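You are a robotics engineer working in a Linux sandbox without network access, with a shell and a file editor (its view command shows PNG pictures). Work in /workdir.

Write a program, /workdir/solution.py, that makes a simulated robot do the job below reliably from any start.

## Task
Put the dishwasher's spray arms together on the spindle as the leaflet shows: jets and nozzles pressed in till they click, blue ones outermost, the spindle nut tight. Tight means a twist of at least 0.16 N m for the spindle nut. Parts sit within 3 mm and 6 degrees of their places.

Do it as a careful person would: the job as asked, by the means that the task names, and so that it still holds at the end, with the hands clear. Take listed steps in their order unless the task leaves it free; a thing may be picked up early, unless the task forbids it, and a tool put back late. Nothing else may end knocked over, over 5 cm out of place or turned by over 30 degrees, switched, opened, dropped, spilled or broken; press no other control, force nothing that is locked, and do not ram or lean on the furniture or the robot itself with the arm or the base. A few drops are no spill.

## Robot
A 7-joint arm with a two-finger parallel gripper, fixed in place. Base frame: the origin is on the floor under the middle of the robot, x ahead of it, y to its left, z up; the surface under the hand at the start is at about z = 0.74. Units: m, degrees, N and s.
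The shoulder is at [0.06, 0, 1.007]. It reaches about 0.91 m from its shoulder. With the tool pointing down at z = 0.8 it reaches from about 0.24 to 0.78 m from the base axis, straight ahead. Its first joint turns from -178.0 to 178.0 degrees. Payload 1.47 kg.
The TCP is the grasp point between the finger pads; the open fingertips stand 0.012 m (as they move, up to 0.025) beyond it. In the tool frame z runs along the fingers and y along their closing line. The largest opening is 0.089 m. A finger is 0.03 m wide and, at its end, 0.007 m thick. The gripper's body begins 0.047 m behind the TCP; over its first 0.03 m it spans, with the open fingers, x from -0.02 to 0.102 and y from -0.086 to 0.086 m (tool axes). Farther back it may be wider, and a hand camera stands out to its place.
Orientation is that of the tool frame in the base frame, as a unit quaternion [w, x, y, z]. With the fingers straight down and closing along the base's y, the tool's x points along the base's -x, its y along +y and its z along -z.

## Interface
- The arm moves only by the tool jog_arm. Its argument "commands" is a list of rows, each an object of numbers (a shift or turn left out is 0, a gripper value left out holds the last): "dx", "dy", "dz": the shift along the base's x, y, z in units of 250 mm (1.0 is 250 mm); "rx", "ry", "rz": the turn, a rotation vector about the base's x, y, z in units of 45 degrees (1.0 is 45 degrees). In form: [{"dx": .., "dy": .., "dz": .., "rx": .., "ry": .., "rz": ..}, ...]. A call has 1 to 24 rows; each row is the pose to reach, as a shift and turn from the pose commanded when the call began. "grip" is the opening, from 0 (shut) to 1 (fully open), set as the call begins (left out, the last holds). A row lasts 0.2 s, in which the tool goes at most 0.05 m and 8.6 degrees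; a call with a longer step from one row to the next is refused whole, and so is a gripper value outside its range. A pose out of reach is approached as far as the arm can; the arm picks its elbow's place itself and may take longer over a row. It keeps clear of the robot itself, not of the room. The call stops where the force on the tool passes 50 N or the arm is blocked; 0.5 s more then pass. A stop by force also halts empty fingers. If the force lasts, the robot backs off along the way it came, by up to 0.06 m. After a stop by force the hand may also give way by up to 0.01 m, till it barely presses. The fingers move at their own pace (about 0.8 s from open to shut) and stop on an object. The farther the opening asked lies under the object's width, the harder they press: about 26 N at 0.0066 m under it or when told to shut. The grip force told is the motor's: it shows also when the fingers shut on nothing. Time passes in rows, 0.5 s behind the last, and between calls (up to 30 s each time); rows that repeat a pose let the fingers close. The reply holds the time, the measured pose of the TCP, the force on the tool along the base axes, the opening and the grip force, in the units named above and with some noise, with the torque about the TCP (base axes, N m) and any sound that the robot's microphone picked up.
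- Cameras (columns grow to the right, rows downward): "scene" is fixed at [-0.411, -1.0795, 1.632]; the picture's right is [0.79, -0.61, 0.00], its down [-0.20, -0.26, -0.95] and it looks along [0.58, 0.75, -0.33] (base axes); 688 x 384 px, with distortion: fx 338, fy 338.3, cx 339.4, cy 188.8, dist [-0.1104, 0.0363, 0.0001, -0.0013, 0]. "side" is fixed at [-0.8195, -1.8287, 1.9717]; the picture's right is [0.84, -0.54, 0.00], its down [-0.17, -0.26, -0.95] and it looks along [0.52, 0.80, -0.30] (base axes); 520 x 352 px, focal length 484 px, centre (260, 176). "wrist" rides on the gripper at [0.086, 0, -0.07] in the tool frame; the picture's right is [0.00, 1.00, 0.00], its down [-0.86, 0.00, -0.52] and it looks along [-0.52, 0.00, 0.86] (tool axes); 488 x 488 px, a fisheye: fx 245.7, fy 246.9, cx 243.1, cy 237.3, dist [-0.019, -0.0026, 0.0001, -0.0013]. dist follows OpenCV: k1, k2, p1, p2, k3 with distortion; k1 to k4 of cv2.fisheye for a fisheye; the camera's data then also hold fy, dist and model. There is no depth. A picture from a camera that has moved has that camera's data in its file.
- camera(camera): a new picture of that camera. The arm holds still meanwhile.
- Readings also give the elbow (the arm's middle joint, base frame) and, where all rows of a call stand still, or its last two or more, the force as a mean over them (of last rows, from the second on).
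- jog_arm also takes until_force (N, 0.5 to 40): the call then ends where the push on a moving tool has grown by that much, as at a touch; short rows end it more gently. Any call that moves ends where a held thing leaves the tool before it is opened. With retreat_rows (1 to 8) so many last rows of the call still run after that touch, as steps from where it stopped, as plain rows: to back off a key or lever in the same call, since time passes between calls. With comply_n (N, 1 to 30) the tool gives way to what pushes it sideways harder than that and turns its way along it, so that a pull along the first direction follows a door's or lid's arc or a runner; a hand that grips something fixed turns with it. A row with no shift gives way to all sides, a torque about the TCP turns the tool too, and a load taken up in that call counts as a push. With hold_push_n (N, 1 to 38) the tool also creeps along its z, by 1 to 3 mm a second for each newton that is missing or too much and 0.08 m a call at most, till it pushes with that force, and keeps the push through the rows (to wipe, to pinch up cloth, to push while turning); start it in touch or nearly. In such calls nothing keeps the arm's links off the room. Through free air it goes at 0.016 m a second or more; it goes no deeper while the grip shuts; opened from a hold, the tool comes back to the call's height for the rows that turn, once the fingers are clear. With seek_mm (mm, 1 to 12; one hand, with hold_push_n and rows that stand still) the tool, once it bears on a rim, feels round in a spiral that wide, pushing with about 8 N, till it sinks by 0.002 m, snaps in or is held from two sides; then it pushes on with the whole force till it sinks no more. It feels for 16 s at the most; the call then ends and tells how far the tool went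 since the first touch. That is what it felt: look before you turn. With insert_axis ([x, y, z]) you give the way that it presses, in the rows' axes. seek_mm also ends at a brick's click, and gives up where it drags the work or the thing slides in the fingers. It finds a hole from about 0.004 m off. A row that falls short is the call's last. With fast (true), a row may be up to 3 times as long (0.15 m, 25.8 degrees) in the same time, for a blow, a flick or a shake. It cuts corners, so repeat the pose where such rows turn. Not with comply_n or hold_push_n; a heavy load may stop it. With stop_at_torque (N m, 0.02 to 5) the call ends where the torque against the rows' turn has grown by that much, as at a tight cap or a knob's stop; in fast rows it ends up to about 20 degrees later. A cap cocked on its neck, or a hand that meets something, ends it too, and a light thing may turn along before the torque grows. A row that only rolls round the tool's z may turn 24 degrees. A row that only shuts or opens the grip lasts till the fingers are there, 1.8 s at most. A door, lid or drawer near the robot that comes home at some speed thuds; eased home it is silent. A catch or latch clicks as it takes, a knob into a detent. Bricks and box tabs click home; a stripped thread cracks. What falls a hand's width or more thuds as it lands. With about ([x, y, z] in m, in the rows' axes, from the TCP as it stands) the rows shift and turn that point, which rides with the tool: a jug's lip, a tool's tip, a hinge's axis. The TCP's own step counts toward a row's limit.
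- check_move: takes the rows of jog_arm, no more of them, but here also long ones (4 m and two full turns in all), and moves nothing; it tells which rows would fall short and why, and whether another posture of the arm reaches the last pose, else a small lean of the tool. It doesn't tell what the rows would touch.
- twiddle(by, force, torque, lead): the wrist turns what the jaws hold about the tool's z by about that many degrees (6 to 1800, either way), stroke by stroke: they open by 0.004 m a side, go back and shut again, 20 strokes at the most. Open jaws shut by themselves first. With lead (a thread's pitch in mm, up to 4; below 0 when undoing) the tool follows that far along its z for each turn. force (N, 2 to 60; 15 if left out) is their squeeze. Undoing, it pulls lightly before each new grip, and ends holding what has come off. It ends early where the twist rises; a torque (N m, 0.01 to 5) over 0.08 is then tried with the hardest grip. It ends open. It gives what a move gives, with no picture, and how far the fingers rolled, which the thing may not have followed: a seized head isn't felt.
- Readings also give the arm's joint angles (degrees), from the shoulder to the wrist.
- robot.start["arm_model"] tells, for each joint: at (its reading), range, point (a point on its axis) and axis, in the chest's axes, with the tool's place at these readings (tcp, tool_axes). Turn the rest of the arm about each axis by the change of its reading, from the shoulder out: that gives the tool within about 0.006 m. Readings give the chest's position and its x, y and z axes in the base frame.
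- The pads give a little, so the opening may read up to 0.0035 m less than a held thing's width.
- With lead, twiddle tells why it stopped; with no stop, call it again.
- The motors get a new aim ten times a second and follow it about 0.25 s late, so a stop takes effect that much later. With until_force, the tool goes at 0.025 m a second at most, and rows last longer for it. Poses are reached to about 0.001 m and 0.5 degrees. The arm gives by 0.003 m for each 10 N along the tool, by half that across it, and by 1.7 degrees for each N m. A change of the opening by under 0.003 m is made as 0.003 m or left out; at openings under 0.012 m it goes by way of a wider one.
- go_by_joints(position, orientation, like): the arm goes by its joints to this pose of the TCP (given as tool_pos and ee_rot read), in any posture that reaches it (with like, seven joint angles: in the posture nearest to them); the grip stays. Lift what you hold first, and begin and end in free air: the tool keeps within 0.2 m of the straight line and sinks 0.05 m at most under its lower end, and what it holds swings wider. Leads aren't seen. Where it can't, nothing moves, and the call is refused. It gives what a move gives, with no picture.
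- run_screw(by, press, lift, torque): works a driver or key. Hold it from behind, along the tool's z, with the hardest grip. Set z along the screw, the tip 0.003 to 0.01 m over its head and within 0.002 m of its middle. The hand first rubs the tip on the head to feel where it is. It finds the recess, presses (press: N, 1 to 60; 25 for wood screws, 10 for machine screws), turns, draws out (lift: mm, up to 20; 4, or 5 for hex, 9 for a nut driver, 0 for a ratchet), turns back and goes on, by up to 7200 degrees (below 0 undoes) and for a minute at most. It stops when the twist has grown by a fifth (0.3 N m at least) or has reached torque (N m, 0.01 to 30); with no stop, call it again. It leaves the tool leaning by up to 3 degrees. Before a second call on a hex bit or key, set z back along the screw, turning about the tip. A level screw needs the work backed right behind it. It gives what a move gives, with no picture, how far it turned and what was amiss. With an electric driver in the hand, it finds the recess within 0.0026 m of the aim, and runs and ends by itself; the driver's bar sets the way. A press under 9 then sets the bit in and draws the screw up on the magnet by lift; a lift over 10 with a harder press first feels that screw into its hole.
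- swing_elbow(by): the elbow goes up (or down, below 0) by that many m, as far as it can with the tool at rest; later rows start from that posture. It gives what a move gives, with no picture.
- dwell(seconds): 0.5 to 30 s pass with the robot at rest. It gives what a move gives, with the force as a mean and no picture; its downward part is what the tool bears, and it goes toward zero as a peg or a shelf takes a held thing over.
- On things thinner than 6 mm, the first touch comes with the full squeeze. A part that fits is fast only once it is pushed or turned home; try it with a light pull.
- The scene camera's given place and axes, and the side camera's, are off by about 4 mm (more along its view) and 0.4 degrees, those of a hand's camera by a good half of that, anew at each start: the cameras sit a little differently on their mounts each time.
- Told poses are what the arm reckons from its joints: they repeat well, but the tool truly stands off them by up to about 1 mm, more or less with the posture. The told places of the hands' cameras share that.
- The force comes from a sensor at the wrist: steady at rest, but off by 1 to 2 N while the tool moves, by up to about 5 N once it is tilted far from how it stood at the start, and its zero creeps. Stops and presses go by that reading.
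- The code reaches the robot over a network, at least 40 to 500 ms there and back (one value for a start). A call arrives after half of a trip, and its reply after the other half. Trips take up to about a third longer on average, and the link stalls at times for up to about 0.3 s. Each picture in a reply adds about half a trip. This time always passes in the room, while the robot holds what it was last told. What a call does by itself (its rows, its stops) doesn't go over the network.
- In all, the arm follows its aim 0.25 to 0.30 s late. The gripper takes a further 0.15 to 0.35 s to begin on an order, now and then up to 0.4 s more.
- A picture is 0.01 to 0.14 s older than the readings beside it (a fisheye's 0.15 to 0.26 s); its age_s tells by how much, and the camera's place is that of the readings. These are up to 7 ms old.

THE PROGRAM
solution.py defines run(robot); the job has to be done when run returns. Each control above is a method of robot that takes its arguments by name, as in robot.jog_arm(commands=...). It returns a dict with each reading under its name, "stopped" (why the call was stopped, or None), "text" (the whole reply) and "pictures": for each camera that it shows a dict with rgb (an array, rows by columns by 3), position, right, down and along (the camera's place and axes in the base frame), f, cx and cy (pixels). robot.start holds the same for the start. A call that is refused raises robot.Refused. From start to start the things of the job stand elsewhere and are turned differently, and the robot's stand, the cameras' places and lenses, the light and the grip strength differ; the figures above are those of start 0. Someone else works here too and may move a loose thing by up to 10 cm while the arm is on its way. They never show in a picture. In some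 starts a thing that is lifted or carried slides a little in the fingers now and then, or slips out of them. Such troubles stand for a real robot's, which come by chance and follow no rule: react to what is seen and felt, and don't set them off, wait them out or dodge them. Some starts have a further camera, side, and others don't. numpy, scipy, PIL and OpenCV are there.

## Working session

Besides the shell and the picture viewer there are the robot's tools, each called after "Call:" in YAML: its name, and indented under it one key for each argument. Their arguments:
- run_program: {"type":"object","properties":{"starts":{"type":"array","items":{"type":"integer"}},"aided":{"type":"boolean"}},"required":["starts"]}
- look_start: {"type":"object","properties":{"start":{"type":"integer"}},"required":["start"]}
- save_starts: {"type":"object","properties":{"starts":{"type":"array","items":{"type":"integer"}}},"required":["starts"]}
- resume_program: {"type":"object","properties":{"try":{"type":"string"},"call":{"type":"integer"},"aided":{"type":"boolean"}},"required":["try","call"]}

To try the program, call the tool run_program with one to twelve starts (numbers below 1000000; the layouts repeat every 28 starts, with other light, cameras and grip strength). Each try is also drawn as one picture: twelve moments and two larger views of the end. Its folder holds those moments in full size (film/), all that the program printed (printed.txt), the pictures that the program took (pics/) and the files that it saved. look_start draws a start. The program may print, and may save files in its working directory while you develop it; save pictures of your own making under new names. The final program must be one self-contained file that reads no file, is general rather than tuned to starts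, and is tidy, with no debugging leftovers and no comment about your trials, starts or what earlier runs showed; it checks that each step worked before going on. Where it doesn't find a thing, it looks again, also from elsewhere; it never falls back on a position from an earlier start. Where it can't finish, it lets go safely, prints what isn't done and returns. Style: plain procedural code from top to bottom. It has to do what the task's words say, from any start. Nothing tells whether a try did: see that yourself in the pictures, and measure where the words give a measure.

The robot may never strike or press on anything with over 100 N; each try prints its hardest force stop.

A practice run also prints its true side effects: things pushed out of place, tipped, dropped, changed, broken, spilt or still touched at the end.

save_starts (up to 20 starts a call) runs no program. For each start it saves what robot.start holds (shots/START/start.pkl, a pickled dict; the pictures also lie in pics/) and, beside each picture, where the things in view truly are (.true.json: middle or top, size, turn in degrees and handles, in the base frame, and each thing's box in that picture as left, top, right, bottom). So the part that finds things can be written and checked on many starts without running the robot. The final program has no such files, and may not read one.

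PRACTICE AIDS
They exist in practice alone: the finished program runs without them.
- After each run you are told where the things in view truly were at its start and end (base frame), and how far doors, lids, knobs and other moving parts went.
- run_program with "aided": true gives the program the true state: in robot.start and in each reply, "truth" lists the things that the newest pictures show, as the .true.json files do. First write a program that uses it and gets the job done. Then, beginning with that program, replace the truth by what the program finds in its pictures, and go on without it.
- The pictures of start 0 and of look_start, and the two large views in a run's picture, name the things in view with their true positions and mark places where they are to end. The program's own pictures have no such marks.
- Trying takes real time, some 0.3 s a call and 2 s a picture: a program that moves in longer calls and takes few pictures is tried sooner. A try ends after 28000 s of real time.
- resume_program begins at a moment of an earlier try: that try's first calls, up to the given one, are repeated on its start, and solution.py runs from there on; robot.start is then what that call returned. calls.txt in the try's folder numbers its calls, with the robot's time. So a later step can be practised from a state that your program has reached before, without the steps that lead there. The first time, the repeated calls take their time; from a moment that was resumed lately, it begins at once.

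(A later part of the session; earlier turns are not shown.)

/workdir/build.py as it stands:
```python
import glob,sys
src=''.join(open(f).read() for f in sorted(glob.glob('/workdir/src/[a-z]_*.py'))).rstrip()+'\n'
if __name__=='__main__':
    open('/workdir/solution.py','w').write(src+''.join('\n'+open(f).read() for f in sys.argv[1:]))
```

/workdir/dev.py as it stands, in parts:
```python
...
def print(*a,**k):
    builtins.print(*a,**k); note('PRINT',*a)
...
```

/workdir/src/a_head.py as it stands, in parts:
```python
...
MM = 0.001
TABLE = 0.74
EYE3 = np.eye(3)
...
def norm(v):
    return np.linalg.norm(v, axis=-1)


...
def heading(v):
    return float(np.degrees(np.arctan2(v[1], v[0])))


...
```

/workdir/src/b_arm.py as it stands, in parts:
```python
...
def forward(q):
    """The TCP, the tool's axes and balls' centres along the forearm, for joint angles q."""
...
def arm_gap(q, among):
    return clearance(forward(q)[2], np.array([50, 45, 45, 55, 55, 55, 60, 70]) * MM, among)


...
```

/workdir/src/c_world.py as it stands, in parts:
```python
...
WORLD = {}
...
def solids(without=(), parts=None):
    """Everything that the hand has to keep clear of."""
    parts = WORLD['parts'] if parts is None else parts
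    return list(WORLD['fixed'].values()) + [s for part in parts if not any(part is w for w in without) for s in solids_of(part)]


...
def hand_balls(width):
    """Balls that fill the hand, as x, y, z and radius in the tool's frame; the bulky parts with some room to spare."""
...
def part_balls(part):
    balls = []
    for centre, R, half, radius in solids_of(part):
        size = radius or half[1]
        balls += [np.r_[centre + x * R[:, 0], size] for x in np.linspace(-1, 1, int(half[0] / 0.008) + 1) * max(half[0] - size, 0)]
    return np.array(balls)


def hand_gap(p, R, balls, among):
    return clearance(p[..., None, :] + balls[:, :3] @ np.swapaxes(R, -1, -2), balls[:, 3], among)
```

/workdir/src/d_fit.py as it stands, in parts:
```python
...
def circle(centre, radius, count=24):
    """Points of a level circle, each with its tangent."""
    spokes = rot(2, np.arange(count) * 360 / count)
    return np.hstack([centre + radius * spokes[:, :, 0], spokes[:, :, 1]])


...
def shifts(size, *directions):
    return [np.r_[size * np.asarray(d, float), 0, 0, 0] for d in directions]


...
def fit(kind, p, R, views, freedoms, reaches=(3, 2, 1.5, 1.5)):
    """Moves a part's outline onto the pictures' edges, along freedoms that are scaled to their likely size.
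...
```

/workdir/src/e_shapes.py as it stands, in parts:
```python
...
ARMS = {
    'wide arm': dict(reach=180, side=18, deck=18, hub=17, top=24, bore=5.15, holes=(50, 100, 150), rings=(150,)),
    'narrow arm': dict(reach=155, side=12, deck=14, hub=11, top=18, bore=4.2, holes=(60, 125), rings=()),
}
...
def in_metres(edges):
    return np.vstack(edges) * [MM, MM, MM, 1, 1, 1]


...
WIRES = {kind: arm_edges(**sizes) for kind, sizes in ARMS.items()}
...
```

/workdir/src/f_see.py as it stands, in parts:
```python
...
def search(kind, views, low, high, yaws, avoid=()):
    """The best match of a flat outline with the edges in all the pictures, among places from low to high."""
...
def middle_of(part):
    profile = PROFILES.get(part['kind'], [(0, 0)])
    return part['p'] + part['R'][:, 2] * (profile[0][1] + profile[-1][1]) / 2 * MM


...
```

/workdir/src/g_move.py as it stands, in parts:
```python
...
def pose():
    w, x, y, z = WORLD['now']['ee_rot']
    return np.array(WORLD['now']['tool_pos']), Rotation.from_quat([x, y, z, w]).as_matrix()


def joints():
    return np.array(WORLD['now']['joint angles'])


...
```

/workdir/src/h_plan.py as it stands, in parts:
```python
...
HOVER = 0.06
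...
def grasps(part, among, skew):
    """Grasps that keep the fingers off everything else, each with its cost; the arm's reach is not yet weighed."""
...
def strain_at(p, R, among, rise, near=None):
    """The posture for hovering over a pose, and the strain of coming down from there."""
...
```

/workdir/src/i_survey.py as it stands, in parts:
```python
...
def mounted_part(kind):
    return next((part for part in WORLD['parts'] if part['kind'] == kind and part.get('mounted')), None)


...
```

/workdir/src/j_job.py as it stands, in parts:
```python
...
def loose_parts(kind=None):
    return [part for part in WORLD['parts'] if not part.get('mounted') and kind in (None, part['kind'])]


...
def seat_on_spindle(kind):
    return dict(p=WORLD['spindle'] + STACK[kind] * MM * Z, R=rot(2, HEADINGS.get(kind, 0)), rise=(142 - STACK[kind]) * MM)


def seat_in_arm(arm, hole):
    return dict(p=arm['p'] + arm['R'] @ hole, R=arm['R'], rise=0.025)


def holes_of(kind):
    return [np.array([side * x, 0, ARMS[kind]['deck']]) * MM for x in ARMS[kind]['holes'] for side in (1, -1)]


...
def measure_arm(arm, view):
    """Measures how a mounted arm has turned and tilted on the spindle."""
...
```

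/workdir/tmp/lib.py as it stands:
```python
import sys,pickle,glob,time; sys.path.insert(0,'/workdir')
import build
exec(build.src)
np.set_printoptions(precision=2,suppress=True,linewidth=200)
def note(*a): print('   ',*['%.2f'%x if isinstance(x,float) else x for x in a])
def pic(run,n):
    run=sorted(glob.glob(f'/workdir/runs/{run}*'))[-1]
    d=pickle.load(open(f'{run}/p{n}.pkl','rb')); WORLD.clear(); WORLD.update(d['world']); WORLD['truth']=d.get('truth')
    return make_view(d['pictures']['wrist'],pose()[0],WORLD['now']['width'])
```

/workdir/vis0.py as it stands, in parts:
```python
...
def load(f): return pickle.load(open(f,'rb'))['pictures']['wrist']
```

```bash
cd /workdir && cat > tmp/t16.py <<'E'
exec(open('/workdir/tmp/lib.py').read())
for n in sys.argv[2:]:
    v=pic(sys.argv[1],n); print(n,pose()[0]/MM,pose()[1][:,2],[(t['name'][:6],t['centre'],t['yaw'],t['tilt']) for t in WORLD['truth'] if t['centre'][2]>0.78 and 'leaf' not in t['name']])
E
python3 tmp/t16.py 019_start9 164 168 172 176 429 433 437; cat > tmp/m2.py <<'E'
import sys,glob,pickle,cv2,numpy as np
run=sorted(glob.glob(f'/workdir/runs/{sys.argv[1]}*'))[-1]; x,y,s=map(int,sys.argv[2].split(',')); out=int(sys.argv[3]); cols=int(sys.argv[4]); ims=[]
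for n in sys.argv[5:]:
    im=pickle.load(open(f'{run}/p{n}.pkl','rb'))['pictures']['wrist']['rgb']
    im=cv2.resize(np.ascontiguousarray(im[y:y+s,x:x+s,::-1]),(out,out),interpolation=cv2.INTER_CUBIC); cv2.putText(im,n,(5,18),0,0.6,(0,0,255),2); ims.append(im)
while len(ims)%cols: ims.append(ims[0]*0)
cv2.imwrite('/workdir/tmp/a.png',np.vstack([np.hstack(ims[r:r+cols]) for r in range(0,len(ims),cols)]))
E
python3 tmp/m2.py 019_start9 94,130,300 450 3 164 168 172 429 433 437
```

```text
164 [632.   -4.9 844.2] [ 1.   -0.01  0.02] [('wide w', [0.65, -0.106, 0.797], -89.0, 0), ('grey w', [0.65, -0.056, 0.805], -169.0, 0), ('grey w', [0.651, -0.156, 0.805], -177.0, 0), ('grey w', [0.65, -0.005, 0.83], -164.0, 1)]
168 [631.4  -5.9 843.3] [ 1.   -0.    0.03] [('wide w', [0.65, -0.106, 0.797], -90.0, 0), ('grey w', [0.65, -0.056, 0.805], -170.0, 0), ('grey w', [0.65, -0.156, 0.805], -177.0, 0), ('grey w', [0.649, -0.006, 0.829], -164.0, 2)]
172 [631.5  -7.1 843.6] [ 1.   -0.    0.03] [('wide w', [0.65, -0.106, 0.797], -90.0, 0), ('grey w', [0.65, -0.056, 0.805], -170.0, 0), ('grey w', [0.65, -0.156, 0.805], -178.0, 0), ('grey w', [0.65, -0.007, 0.829], -164.0, 2)]
176 [632.6  -6.9 843.7] [ 1.   -0.    0.02] [('wide w', [0.65, -0.106, 0.797], -91.0, 0), ('grey w', [0.65, -0.056, 0.805], -170.0, 0), ('grey w', [0.649, -0.156, 0.805], -178.0, 0), ('grey w', [0.651, -0.007, 0.829], -164.0, 1)]
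429 [668.3 -39.3 888.4] [ 0.65 -0.76 -0.  ] [('wide w', [0.65, -0.105, 0.797], -91.0, 0), ('spacer', [0.65, -0.105, 0.821], 172.0, 0), ('narrow', [0.65, -0.106, 0.842], -120.0, 0), ('blue d', [0.648, -0.255, 0.805], -140.0, 0), ('grey w', [0.651, -0.055, 0.805], -171.0, 0), ('grey w', [0.649, -0.205, 0.805], -168.0, 0), ('brass ', [0.68, -0.053, 0.873], 101.0, 0)]
433 [669.4 -39.4 884.7] [ 0.65 -0.76  0.02] [('wide w', [0.65, -0.105, 0.797], -91.0, 0), ('spacer', [0.65, -0.105, 0.821], 172.0, 0), ('narrow', [0.65, -0.105, 0.842], -122.0, 0), ('blue d', [0.648, -0.255, 0.805], -140.0, 0), ('grey w', [0.651, -0.055, 0.805], -171.0, 0), ('grey w', [0.648, -0.205, 0.805], -168.0, 0), ('brass ', [0.681, -0.054, 0.87], 101.0, 2)]
437 [671.8 -42.1 887.5] [ 0.65 -0.76  0.02] [('wide w', [0.65, -0.105, 0.797], -91.0, 0), ('spacer', [0.65, -0.105, 0.821], 172.0, 0), ('narrow', [0.65, -0.105, 0.842], -122.0, 0), ('blue d', [0.647, -0.255, 0.805], -140.0, 0), ('grey w', [0.651, -0.055, 0.805], -171.0, 0), ('grey w', [0.648, -0.205, 0.805], -168.0, 0), ('brass ', [0.684, -0.057, 0.872], 101.0, 3)]
```

View /workdir/tmp/a.png

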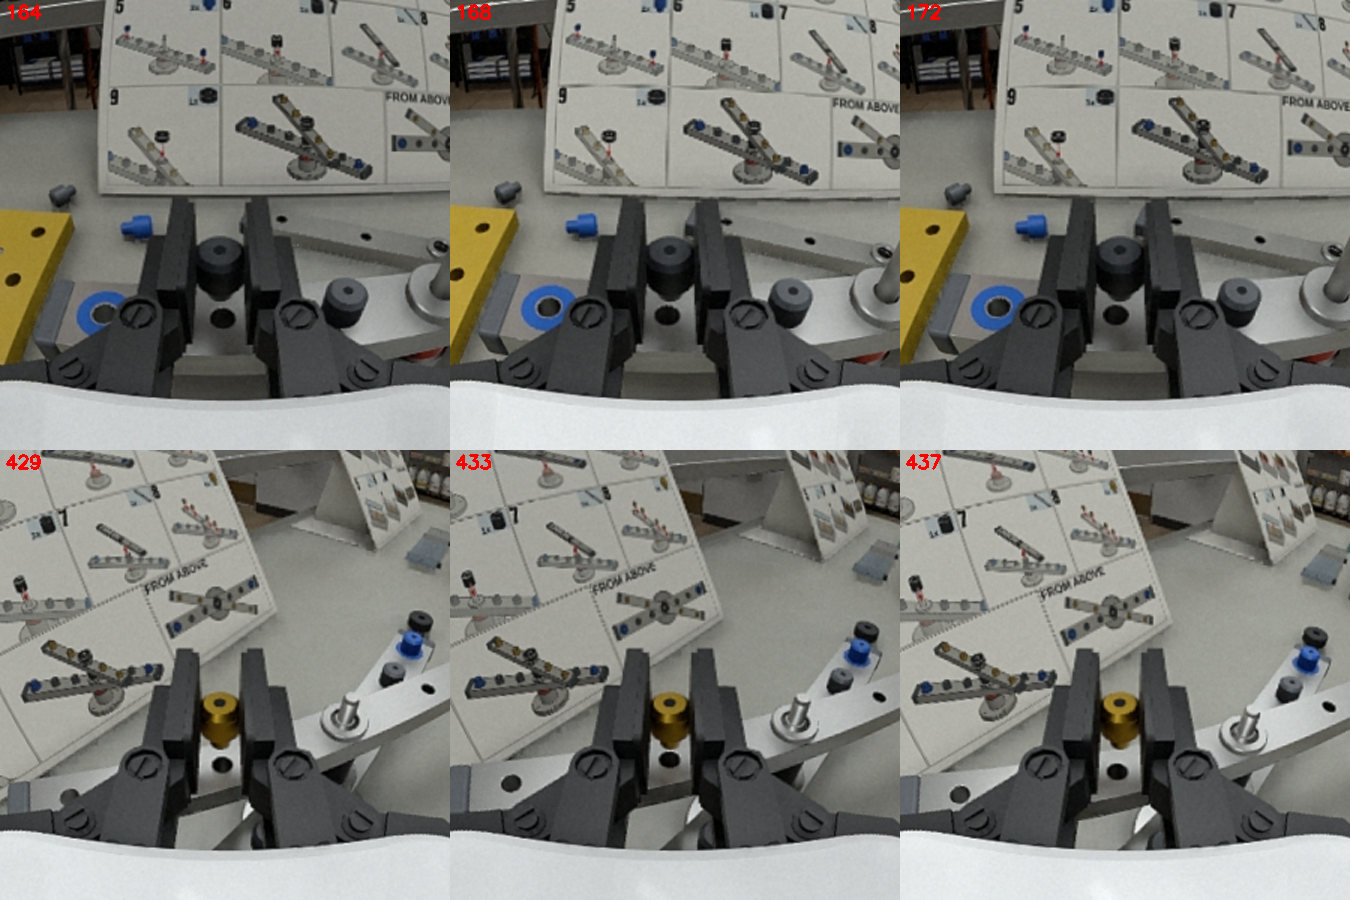

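```bash
cd /workdir && cat > tmp/t17.py <<'E'
exec(open('/workdir/tmp/lib.py').read())
import re
L=open('runs/019_start9/log.txt').read().split('\n'); hole=None
for l in L:
    m=re.search(r"STEP \('(.*?)', '(.*?)', array\(\[(.*?),",l)
    if m: armk=m[2]; hx=float(m[3]); hole=[h for h in holes_of(armk) if abs(h[0]-hx)<0.006][0]
    if 'PIC' in l and 'press_in' in l and 'take' not in l and 'lay' not in l:
        n=l.split()[0]; v=pic('019_start9',n); arm=mounted_part(armk); t=[t for t in WORLD['truth'] if t['name'].startswith(armk[:4])][0]
        note=lambda *a:None
        measure_arm(arm,v); s=seat_in_arm(arm,hole)['p']
        WIRES['hole']=in_metres([circle(0*Z,ARMS[armk]['bore'],32)])
        out=[]
        for vv in (v,dict(v,clear=v['open'])):
            p,_,sup=fit('hole',s,EYE3,[vv],shifts(MM,X,Y),(3,2,1.5)); out.append(((p-s)@arm['R']/MM,round(sup,2)))
        print(n,armk[:4],hole[0],'arm off',(arm['p']-seat_on_spindle(armk)['p'])@arm['R']/MM,'hd %.1f'%heading(arm['R'][:,0]),t['yaw']%180,(t['centre']-WORLD['spindle'])@arm['R'][:,:2]/MM,'local',out,'r %.1f'%(norm((p-WORLD['spindle'])[:2])/MM))
print(WORLD['spindle'])
E
python3 tmp/t17.py
cat > tmp/t18.py <<'E'
exec(open('/workdir/tmp/lib.py').read())
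v=pic('019_start1',76); WORLD['held']=None
for p in loose_parts(): print(p['kind'],(middle_of(p)-WORLD['spindle'])/MM,p['R'][:,2],p.get('merit'))
part=[p for p in loose_parts('grey jet') if norm(middle_of(p)[:2]-[0.719,-0.115])<0.01][0]
A=solids([part]); print(hand_gap(np.arange(0.03, 0.15, 0.01)[:, None] * Z, EYE3, part_balls(part), A).min())
for sk in (False,True):
    G=grasps(part,A,sk); print(len(G),[(round(g['cost'],1),g['R'][:,2],strain_at(g['p'],g['R'],A,HOVER)[1]) for g in G[:5]])
E
python3 tmp/t18.py; python3 tmp/m2.py 019_start1 0,0,488 700 2 10 12
```

```text
104 wide 0.05 arm off [0.38 0.69 0.01] hd 89.2 89.0 [-0.32 -0.32] local [(array([0.03, 0.13, 0.  ]), 1.0), (array([0.01, 0.12, 0.  ]), 1.0)] r 50.4
127 wide -0.05 arm off [-0.49  0.18 -0.18] hd 92.2 92.0 [-1.38 -0.24] local [(array([0.02, 0.05, 0.  ]), 1.0), (array([-0.01,  0.04,  0.  ]), 1.0)] r 50.5
164 wide 0.1 arm off [-1.25 -0.2   0.38] hd 90.3 91.0 [-1.71 -0.46] local [(array([-0.01,  0.05,  0.  ]), 1.0), (array([ 0.01, -0.03, -0.  ]), 1.0)] r 98.9
168 wide 0.1 arm off [-1.28 -0.4   0.56] hd 89.9 90.0 [-1.64 -0.51] local [(array([-0.09,  0.1 ,  0.  ]), 1.0), (array([-0.1 ,  0.07, -0.  ]), 1.0)] r 98.7
172 wide 0.1 arm off [-1.39 -0.03  0.56] hd 89.6 90.0 [-1.62 -0.4 ] local [(array([-0.1 ,  0.04, -0.  ]), 1.0), (array([-0.12, -0.06, -0.  ]), 1.0)] r 98.6
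176 wide 0.1 arm off [-1.06 -0.22  0.69] hd 89.3 89.0 [-1.64 -0.39] local [(array([-0.02,  0.06,  0.  ]), 1.0), (array([-0.08, -0.08, -0.  ]), 1.0)] r 99.0
250 wide 0.1 arm off [-0.36  0.3  -0.07] hd 89.6 89.0 [-1.35 -0.3 ] local [(array([-0.01,  0.03,  0.  ]), 1.0), (array([-0.  ,  0.01,  0.  ]), 1.0)] r 99.6
287 wide -0.1 arm off [-0.87 -0.06 -0.16] hd 89.9 90.0 [-1.22 -0.25] local [(array([-0.  ,  0.01,  0.  ]), 1.0), (array([-0.01, -0.  ,  0.  ]), 1.0)] r 100.9
309 wide 0.15 arm off [-0.56 -0.44  0.3 ] hd 90.4 90.0 [-0.65 -0.15] local [(array([-0.08, -0.  , -0.  ]), 1.0), (array([-0.09,  0.02, -0.  ]), 1.0)] r 149.5
313 wide 0.15 arm off [-0.97 -0.18  0.37] hd 90.3 90.0 [-0.48 -0.19] local [(array([-0.19,  0.03, -0.  ]), 1.0), (array([-0.12,  0.09, -0.  ]), 0.98)] r 149.0
317 wide 0.15 arm off [-1.1  -0.23  0.2 ] hd 90.4 90.0 [-0.59 -0.18] local [(array([-0.07, -0.01, -0.  ]), 1.0), (array([-0.06, -0.01, -0.  ]), 1.0)] r 148.9
373 wide -0.15 arm off [-0.04  0.23  0.03] hd 90.2 90.0 [-0.32 -0.25] local [(array([0.05, 0.01, 0.  ]), 1.0), (array([ 0.03, -0.01, -0.  ]), 0.94)] r 150.0
429 narr 0.06 arm off [-0.77 -0.29  0.01] hd 60.1 60.0 [-1.27 -0.42] local [(array([-0.05,  0.02, -0.  ]), 1.0), (array([-0.06,  0.  , -0.  ]), 1.0)] r 59.2
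433 narr 0.06 arm off [-0.52 -0.14  0.07] hd 58.3 58.0 [ 0.86 -0.12] local [(array([-0.,  0., -0.]), 1.0), (array([-0.08, -0.1 ,  0.  ]), 1.0)] r 59.3
437 narr 0.06 arm off [-0.42  0.01  0.01] hd 57.9 58.0 [-0.35 -0.09] local [(array([ 0.01,  0.04, -0.  ]), 1.0), (array([ 0.01,  0.04, -0.  ]), 1.0)] r 59.6
441 narr 0.06 arm off [-0.6   0.06 -0.04] hd 57.7 58.0 [ 1.03 -0.02] local [(array([-0.06,  0.01,  0.  ]), 1.0), (array([-0.07, -0.02,  0.  ]), 1.0)] r 59.2
481 narr 0.06 arm off [-0.37  0.37 -0.01] hd 57.8 58.0 [-0.36 -0.01] local [(array([-0.01,  0.04, -0.  ]), 1.0), (array([-0.01,  0.04, -0.  ]), 1.0)] r 59.6
485 narr 0.06 arm off [-0.63 -0.11 -0.01] hd 56.6 57.0 [ 0.27 -0.  ] local [(array([-0.12,  0.09,  0.  ]), 1.0), (array([-0.12,  0.08,  0.  ]), 1.0)] r 59.2
489 narr 0.06 arm off [-0.3   0.27 -0.04] hd 56.0 56.0 [-0.79 -0.08] local [(array([ 0.02,  0.07, -0.  ]), 1.0), (array([ 0.01,  0.06, -0.  ]), 1.0)] r 59.8
493 narr 0.06 arm off [-0.27 -0.36  0.07] hd 56.8 56.0 [-2.82 -0.75] local [(array([-0.06,  0.08, -0.  ]), 1.0), (array([-0.12,  0.  , -0.  ]), 1.0)] r 60.0
533 narr 0.06 arm off [-0.72 -0.34  0.01] hd 55.6 56.0 [-0.62  0.1 ] local [(array([-0.09, -0.01, -0.  ]), 1.0), (array([-0.1 , -0.02, -0.  ]), 1.0)] r 59.2
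537 narr 0.06 arm off [-0.67 -0.1   0.02] hd 55.9 56.0 [-0.59  0.04] local [(array([-0.05,  0.01, -0.  ]), 1.0), (array([-0.04,  0.04, -0.  ]), 1.0)] r 59.3
541 narr 0.06 arm off [-0.64 -0.02  0.02] hd 56.3 56.0 [-0.38 -0.05] local [(array([-0.02,  0.06, -0.  ]), 1.0), (array([-0.02,  0.06, -0.  ]), 1.0)] r 59.4
545 narr 0.06 arm off [-0.73 -0.24  0.12] hd 57.2 57.0 [-0.48 -0.12] local [(array([-0.03,  0.01, -0.  ]), 1.0), (array([-0.02,  0.04, -0.  ]), 1.0)] r 59.3
[ 0.65 -0.1   0.74]
wide arm [-96.38  -2.22  -0.05] [0. 0. 1.] None
narrow arm [93.64 40.53  0.16] [0. 0. 1.] None
blue jet [ 51.92 342.48   9.  ] [-0.97 -0.25 -0.  ] 1.785588178395153
blue jet [-176.09  -22.66    9.12] [-0.2   0.98  0.01] 1.7420852002756053
grey jet [-205.39  257.96    8.91] [-0.93 -0.36 -0.03] 1.682105633839197
grey jet [34.66 96.72  8.94] [ 0.96  0.27 -0.01] 1.6792219256088994
nozzle [-146.35  182.92    7.48] [1.   0.09 0.  ] 1.6511692894328507
spacer [-198.71 -206.86   11.99] [0. 0. 1.] 1.6510014713906764
nozzle [ 50.59 392.8    7.6 ] [-0.72  0.7   0.  ] 1.633577101707815
grey jet [-226.45  -52.96    9.19] [-0.78 -0.62 -0.  ] 1.6143229240013517
nozzle [-224.08  178.3     7.49] [-0.11  0.99  0.01] 1.6131447590926666
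nut [  77.29 -244.75    8.77] [0. 0. 1.] 1.5957170153360116
grey jet [ 69.59 -10.29   9.02] [0.24 0.97 0.  ] 1.3374789974091932
0.017269628438896508
0 []
0 []
```

View /workdir/tmp/a.png

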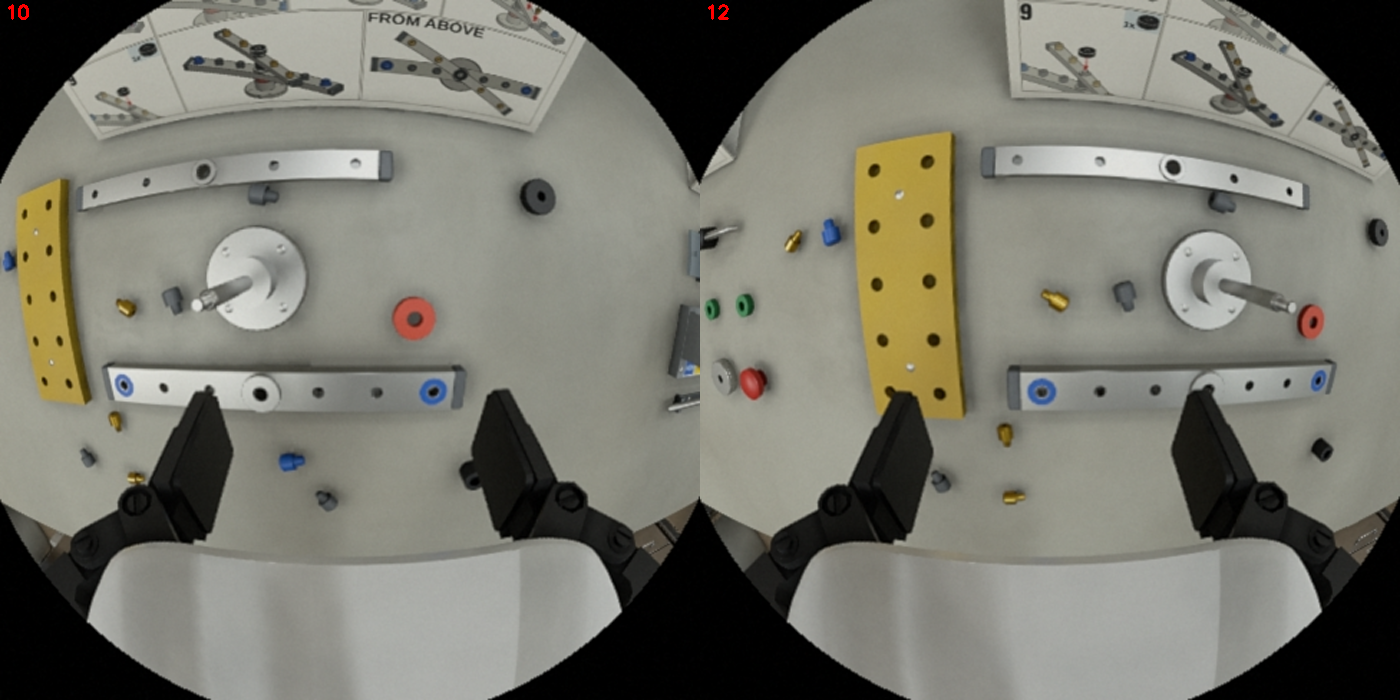

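```bash
cd /workdir && cat > tmp/t19.py <<'E'
exec(open('/workdir/tmp/lib.py').read())
for n in (104,127,164,168,172,250,287,309,313,373,429,481):
    v=pic('019_start9',n); q=joints(); p,R=pose(); B=hand_balls(0.018); S=solids()
    print(n,q,'armgap',arm_gap(q,S).round(3),(forward(q)[2][:,2]-TABLE).min().round(3),'hand gap low',hand_gap(p-0.022*Z,R,B,[s for s in S]).round(4),R[:,2],R[:,0])
E
python3 tmp/t19.py; grep -n "until_force': [25]" runs/019_start9/log.txt | grep press_in | cut -c1-150
```

```text
104 [-87.6  74.9  65.7 130.  136.1  40.5 137.7] armgap 0.05 0.123 hand gap low 0.0024 [0.98 0.18 0.01] [-0.01  0.    1.  ]
127 [-94.8  76.   67.  126.2 137.9  37.1 136.9] armgap 0.05 0.128 hand gap low 0.0031 [ 1.    0.02 -0.01] [0.01 0.   1.  ]
164 [  79.7   80.   -64.3  137.  -151.7   61.2 -119.1] armgap 0.049 0.094 hand gap low 0.0032 [ 1.   -0.01  0.02] [-0.02  0.    1.  ]
168 [  80.    81.3  -64.   136.9 -150.3   61.4 -120.5] armgap 0.044 0.089 hand gap low 0.0023 [ 1.   -0.    0.03] [-0.03  0.03  1.  ]
172 [  79.8   81.2  -64.1  136.9 -150.6   61.4 -119.8] armgap 0.045 0.09 hand gap low 0.0025 [ 1.   -0.    0.03] [-0.03  0.02  1.  ]
250 [-83.7  75.7  66.4 130.9 139.1  40.3 133.9] armgap 0.05 0.122 hand gap low 0.0031 [ 0.97  0.24 -0.  ] [0.   0.01 1.  ]
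287 [  -0.1   51.5  -46.   115.6  129.   101.3 -142.3] armgap 0.05 0.156 hand gap low 0.0037 [ 0.88  0.46 -0.08] [0.07 0.04 1.  ]
309 [ 43.8  57.  -16.7  87.8 -69.7  88.9 141.5] armgap 0.05 0.13 hand gap low 0.0037 [ 0.32 -0.95  0.01] [-0.    0.01  1.  ]
313 [ 44.3  59.1 -17.4  86.8 -69.9  89.8 142.1] armgap 0.05 0.117 hand gap low -0.0016 [ 0.33 -0.94  0.04] [-0.01  0.04  1.  ]
373 [ -50.1   64.     3.4   70.6   78.3   95.8 -135. ] armgap 0.05 0.128 hand gap low 0.0035 [ 0.59  0.81 -0.02] [0.01 0.02 1.  ]
429 [ -23.8   44.6   44.9  119.6 -129.4  100.3  142.8] armgap 0.05 0.18 hand gap low 0.0034 [ 0.65 -0.76 -0.  ] [ 0. -0.  1.]
481 [ -25.7   45.7   46.5  120.1 -131.7  101.6  143. ] armgap 0.05 0.177 hand gap low 0.0036 [ 0.66 -0.75  0.01] [-0.02 -0.    1.  ]
145:106 222s line<press_in<run {'until_force': 5} [633.1 -57.2 817.7] e[1.  0.3 1.8] F[0.3, -0.2, 2.8] w18.0  
147:107 225s line<press_in<run {'until_force': 20} [633.8 -57.1 816.3] e[ 1.7  0.4 40.4] F[-0.3, 0.1, 3.6] w18.0 stopped in row 9: touch; the commande
175:129 262s line<press_in<run {'until_force': 5} [ 635.4 -156.   819. ] e[0.8 0.6 2.1] F[0.2, -0.3, 4.3] w18.0  
177:130 265s line<press_in<run {'until_force': 20} [ 637.7 -155.7  816.4] e[ 3.1  0.9 39.5] F[-0.3, -0.3, 2.3] w18.0 stopped in row 10: touch; the com
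221:166 328s line<press_in<run {'until_force': 5} [631.7  -4.9 822.8] e[0.5 0.3 9.6] F[0.3, 0.1, 0.3] w17.6 stopped in row 6: touch; the commanded pos
229:170 333s line<press_in<run {'until_force': 5} [632.5  -5.7 822.8] e[ 0.1 -0.1  9.5] F[0.2, 0.3, 0.2] w17.6 stopped in row 6: touch; the commanded 
237:174 338s line<press_in<run {'until_force': 5} [632.8  -6.  823.2] e[-0.4  0.  10.2] F[0.1, 0.8, 0.3] w17.6 stopped in row 6: touch; the commanded 
331:252 482s line<press_in<run {'until_force': 5} [633.9  -8.4 816.6] e[0.1 0.8 1.9] F[-0.7, 1.7, 3.3] w17.6  
333:253 484s line<press_in<run {'until_force': 20} [637.8  -8.3 813.9] e[ 4.   0.9 39.2] F[-0.5, 0.2, 3.8] w17.6 stopped in row 11: touch; the command
377:289 549s line<press_in<run {'until_force': 5} [ 634.6 -214.5  818.4] e[ 1.  -0.3  2.9] F[0.1, -0.4, 2.0] w18.0 stopped in row 8: touch; the comman
379:290 552s line<press_in<run {'until_force': 20} [ 638.3 -214.8  815.3] e[ 3.7 -0.3 36.9] F[0.0, 0.2, 3.0] w18.0 stopped in row 11: touch; the comma
406:311 586s line<press_in<run {'until_force': 5} [643.1  63.5 816. ] e[ 0.6 -0.3  5.7] F[-0.7, 0.5, 2.6] w18.0 stopped in row 8: touch; the commanded
414:315 591s line<press_in<run {'until_force': 5} [643.   60.5 821.7] e[-0.1  0.1 13.5] F[0.1, 0.5, 2.6] w18.0 stopped in row 6: touch; the commanded 
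422:319 597s line<press_in<run {'until_force': 5} [642.3  63.3 813.6] e[0.3 0.3 3.1] F[0.3, 0.6, 1.3] w17.6 stopped in row 9: touch; the commanded pos
424:320 599s line<press_in<run {'until_force': 20} [644.   63.4 813.7] e[ 1.7  0.1 40.1] F[0.3, 0.5, 1.7] w17.6 stopped in row 6: touch; the commanded
425:321 602s line<press_in<run {'until_force': 27} [645.1  63.1 811.6] e[ 1.1 -0.3 37.9] F[0.1, 1.2, 5.3] w17.6 stopped in row 10: touch; the commande
490:375 696s line<press_in<run {'until_force': 5} [ 640.4 -268.9  813.3] e[ 0.3 -0.6  1.7] F[0.4, -0.4, 4.4] w17.6  
492:376 700s line<press_in<run {'until_force': 20} [ 645.6 -269.1  810. ] e[ 5.5 -0.8 38.4] F[-0.2, -0.1, 5.4] w17.6 stopped in row 13: touch; the com
566:431 785s line<press_in<run {'until_force': 5} [669.4 -39.  866.3] e[0.9 0.2 6.3] F[0.4, 0.7, 1.7] w14.8 stopped in row 7: touch; the commanded pos
574:435 790s line<press_in<run {'until_force': 5} [672.7 -42.5 869.5] e[ 0.5 -0.4 11.4] F[0.5, 0.2, 2.5] w14.8 stopped in row 5: touch; the commanded 
582:439 795s line<press_in<run {'until_force': 5} [671.  -39.4 865.3] e[-0.5  1.3  6.8] F[0.5, 1.0, 1.7] w14.8 stopped in row 6: touch; the commanded 
637:483 866s line<press_in<run {'until_force': 5} [670.  -39.3 864.7] e[0.5 0.  5.1] F[0.3, 0.9, 1.6] w14.8 stopped in row 7: touch; the commanded pos
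645:487 871s line<press_in<run {'until_force': 5} [673.5 -42.9 869.1] e[ 0.4 -0.2 11.7] F[0.3, 0.4, 2.6] w14.8 stopped in row 5: touch; the commanded 
653:491 876s line<press_in<run {'until_force': 5} [672.2 -40.5 866.4] e[0.  0.5 8.1] F[0.4, 0.4, 3.1] w14.8 stopped in row 6: touch; the commanded pos
708:535 948s line<press_in<run {'until_force': 5} [677.5 -38.5 868.2] e[0.7 0.1 8. ] F[0.6, 0.7, 3.4] w14.4 stopped in row 6: touch; the commanded pos
716:539 952s line<press_in<run {'until_force': 5} [677.3 -40.1 869.9] e[-0.2 -0.2 11.7] F[0.5, 1.0, 3.3] w14.4 stopped in row 5: touch; the commanded 
724:543 957s line<press_in<run {'until_force': 5} [676.6 -37.5 868.6] e[0.2 0.4 8.8] F[0.6, 1.0, 3.4] w14.8 stopped in row 6: touch; the commanded pos
```

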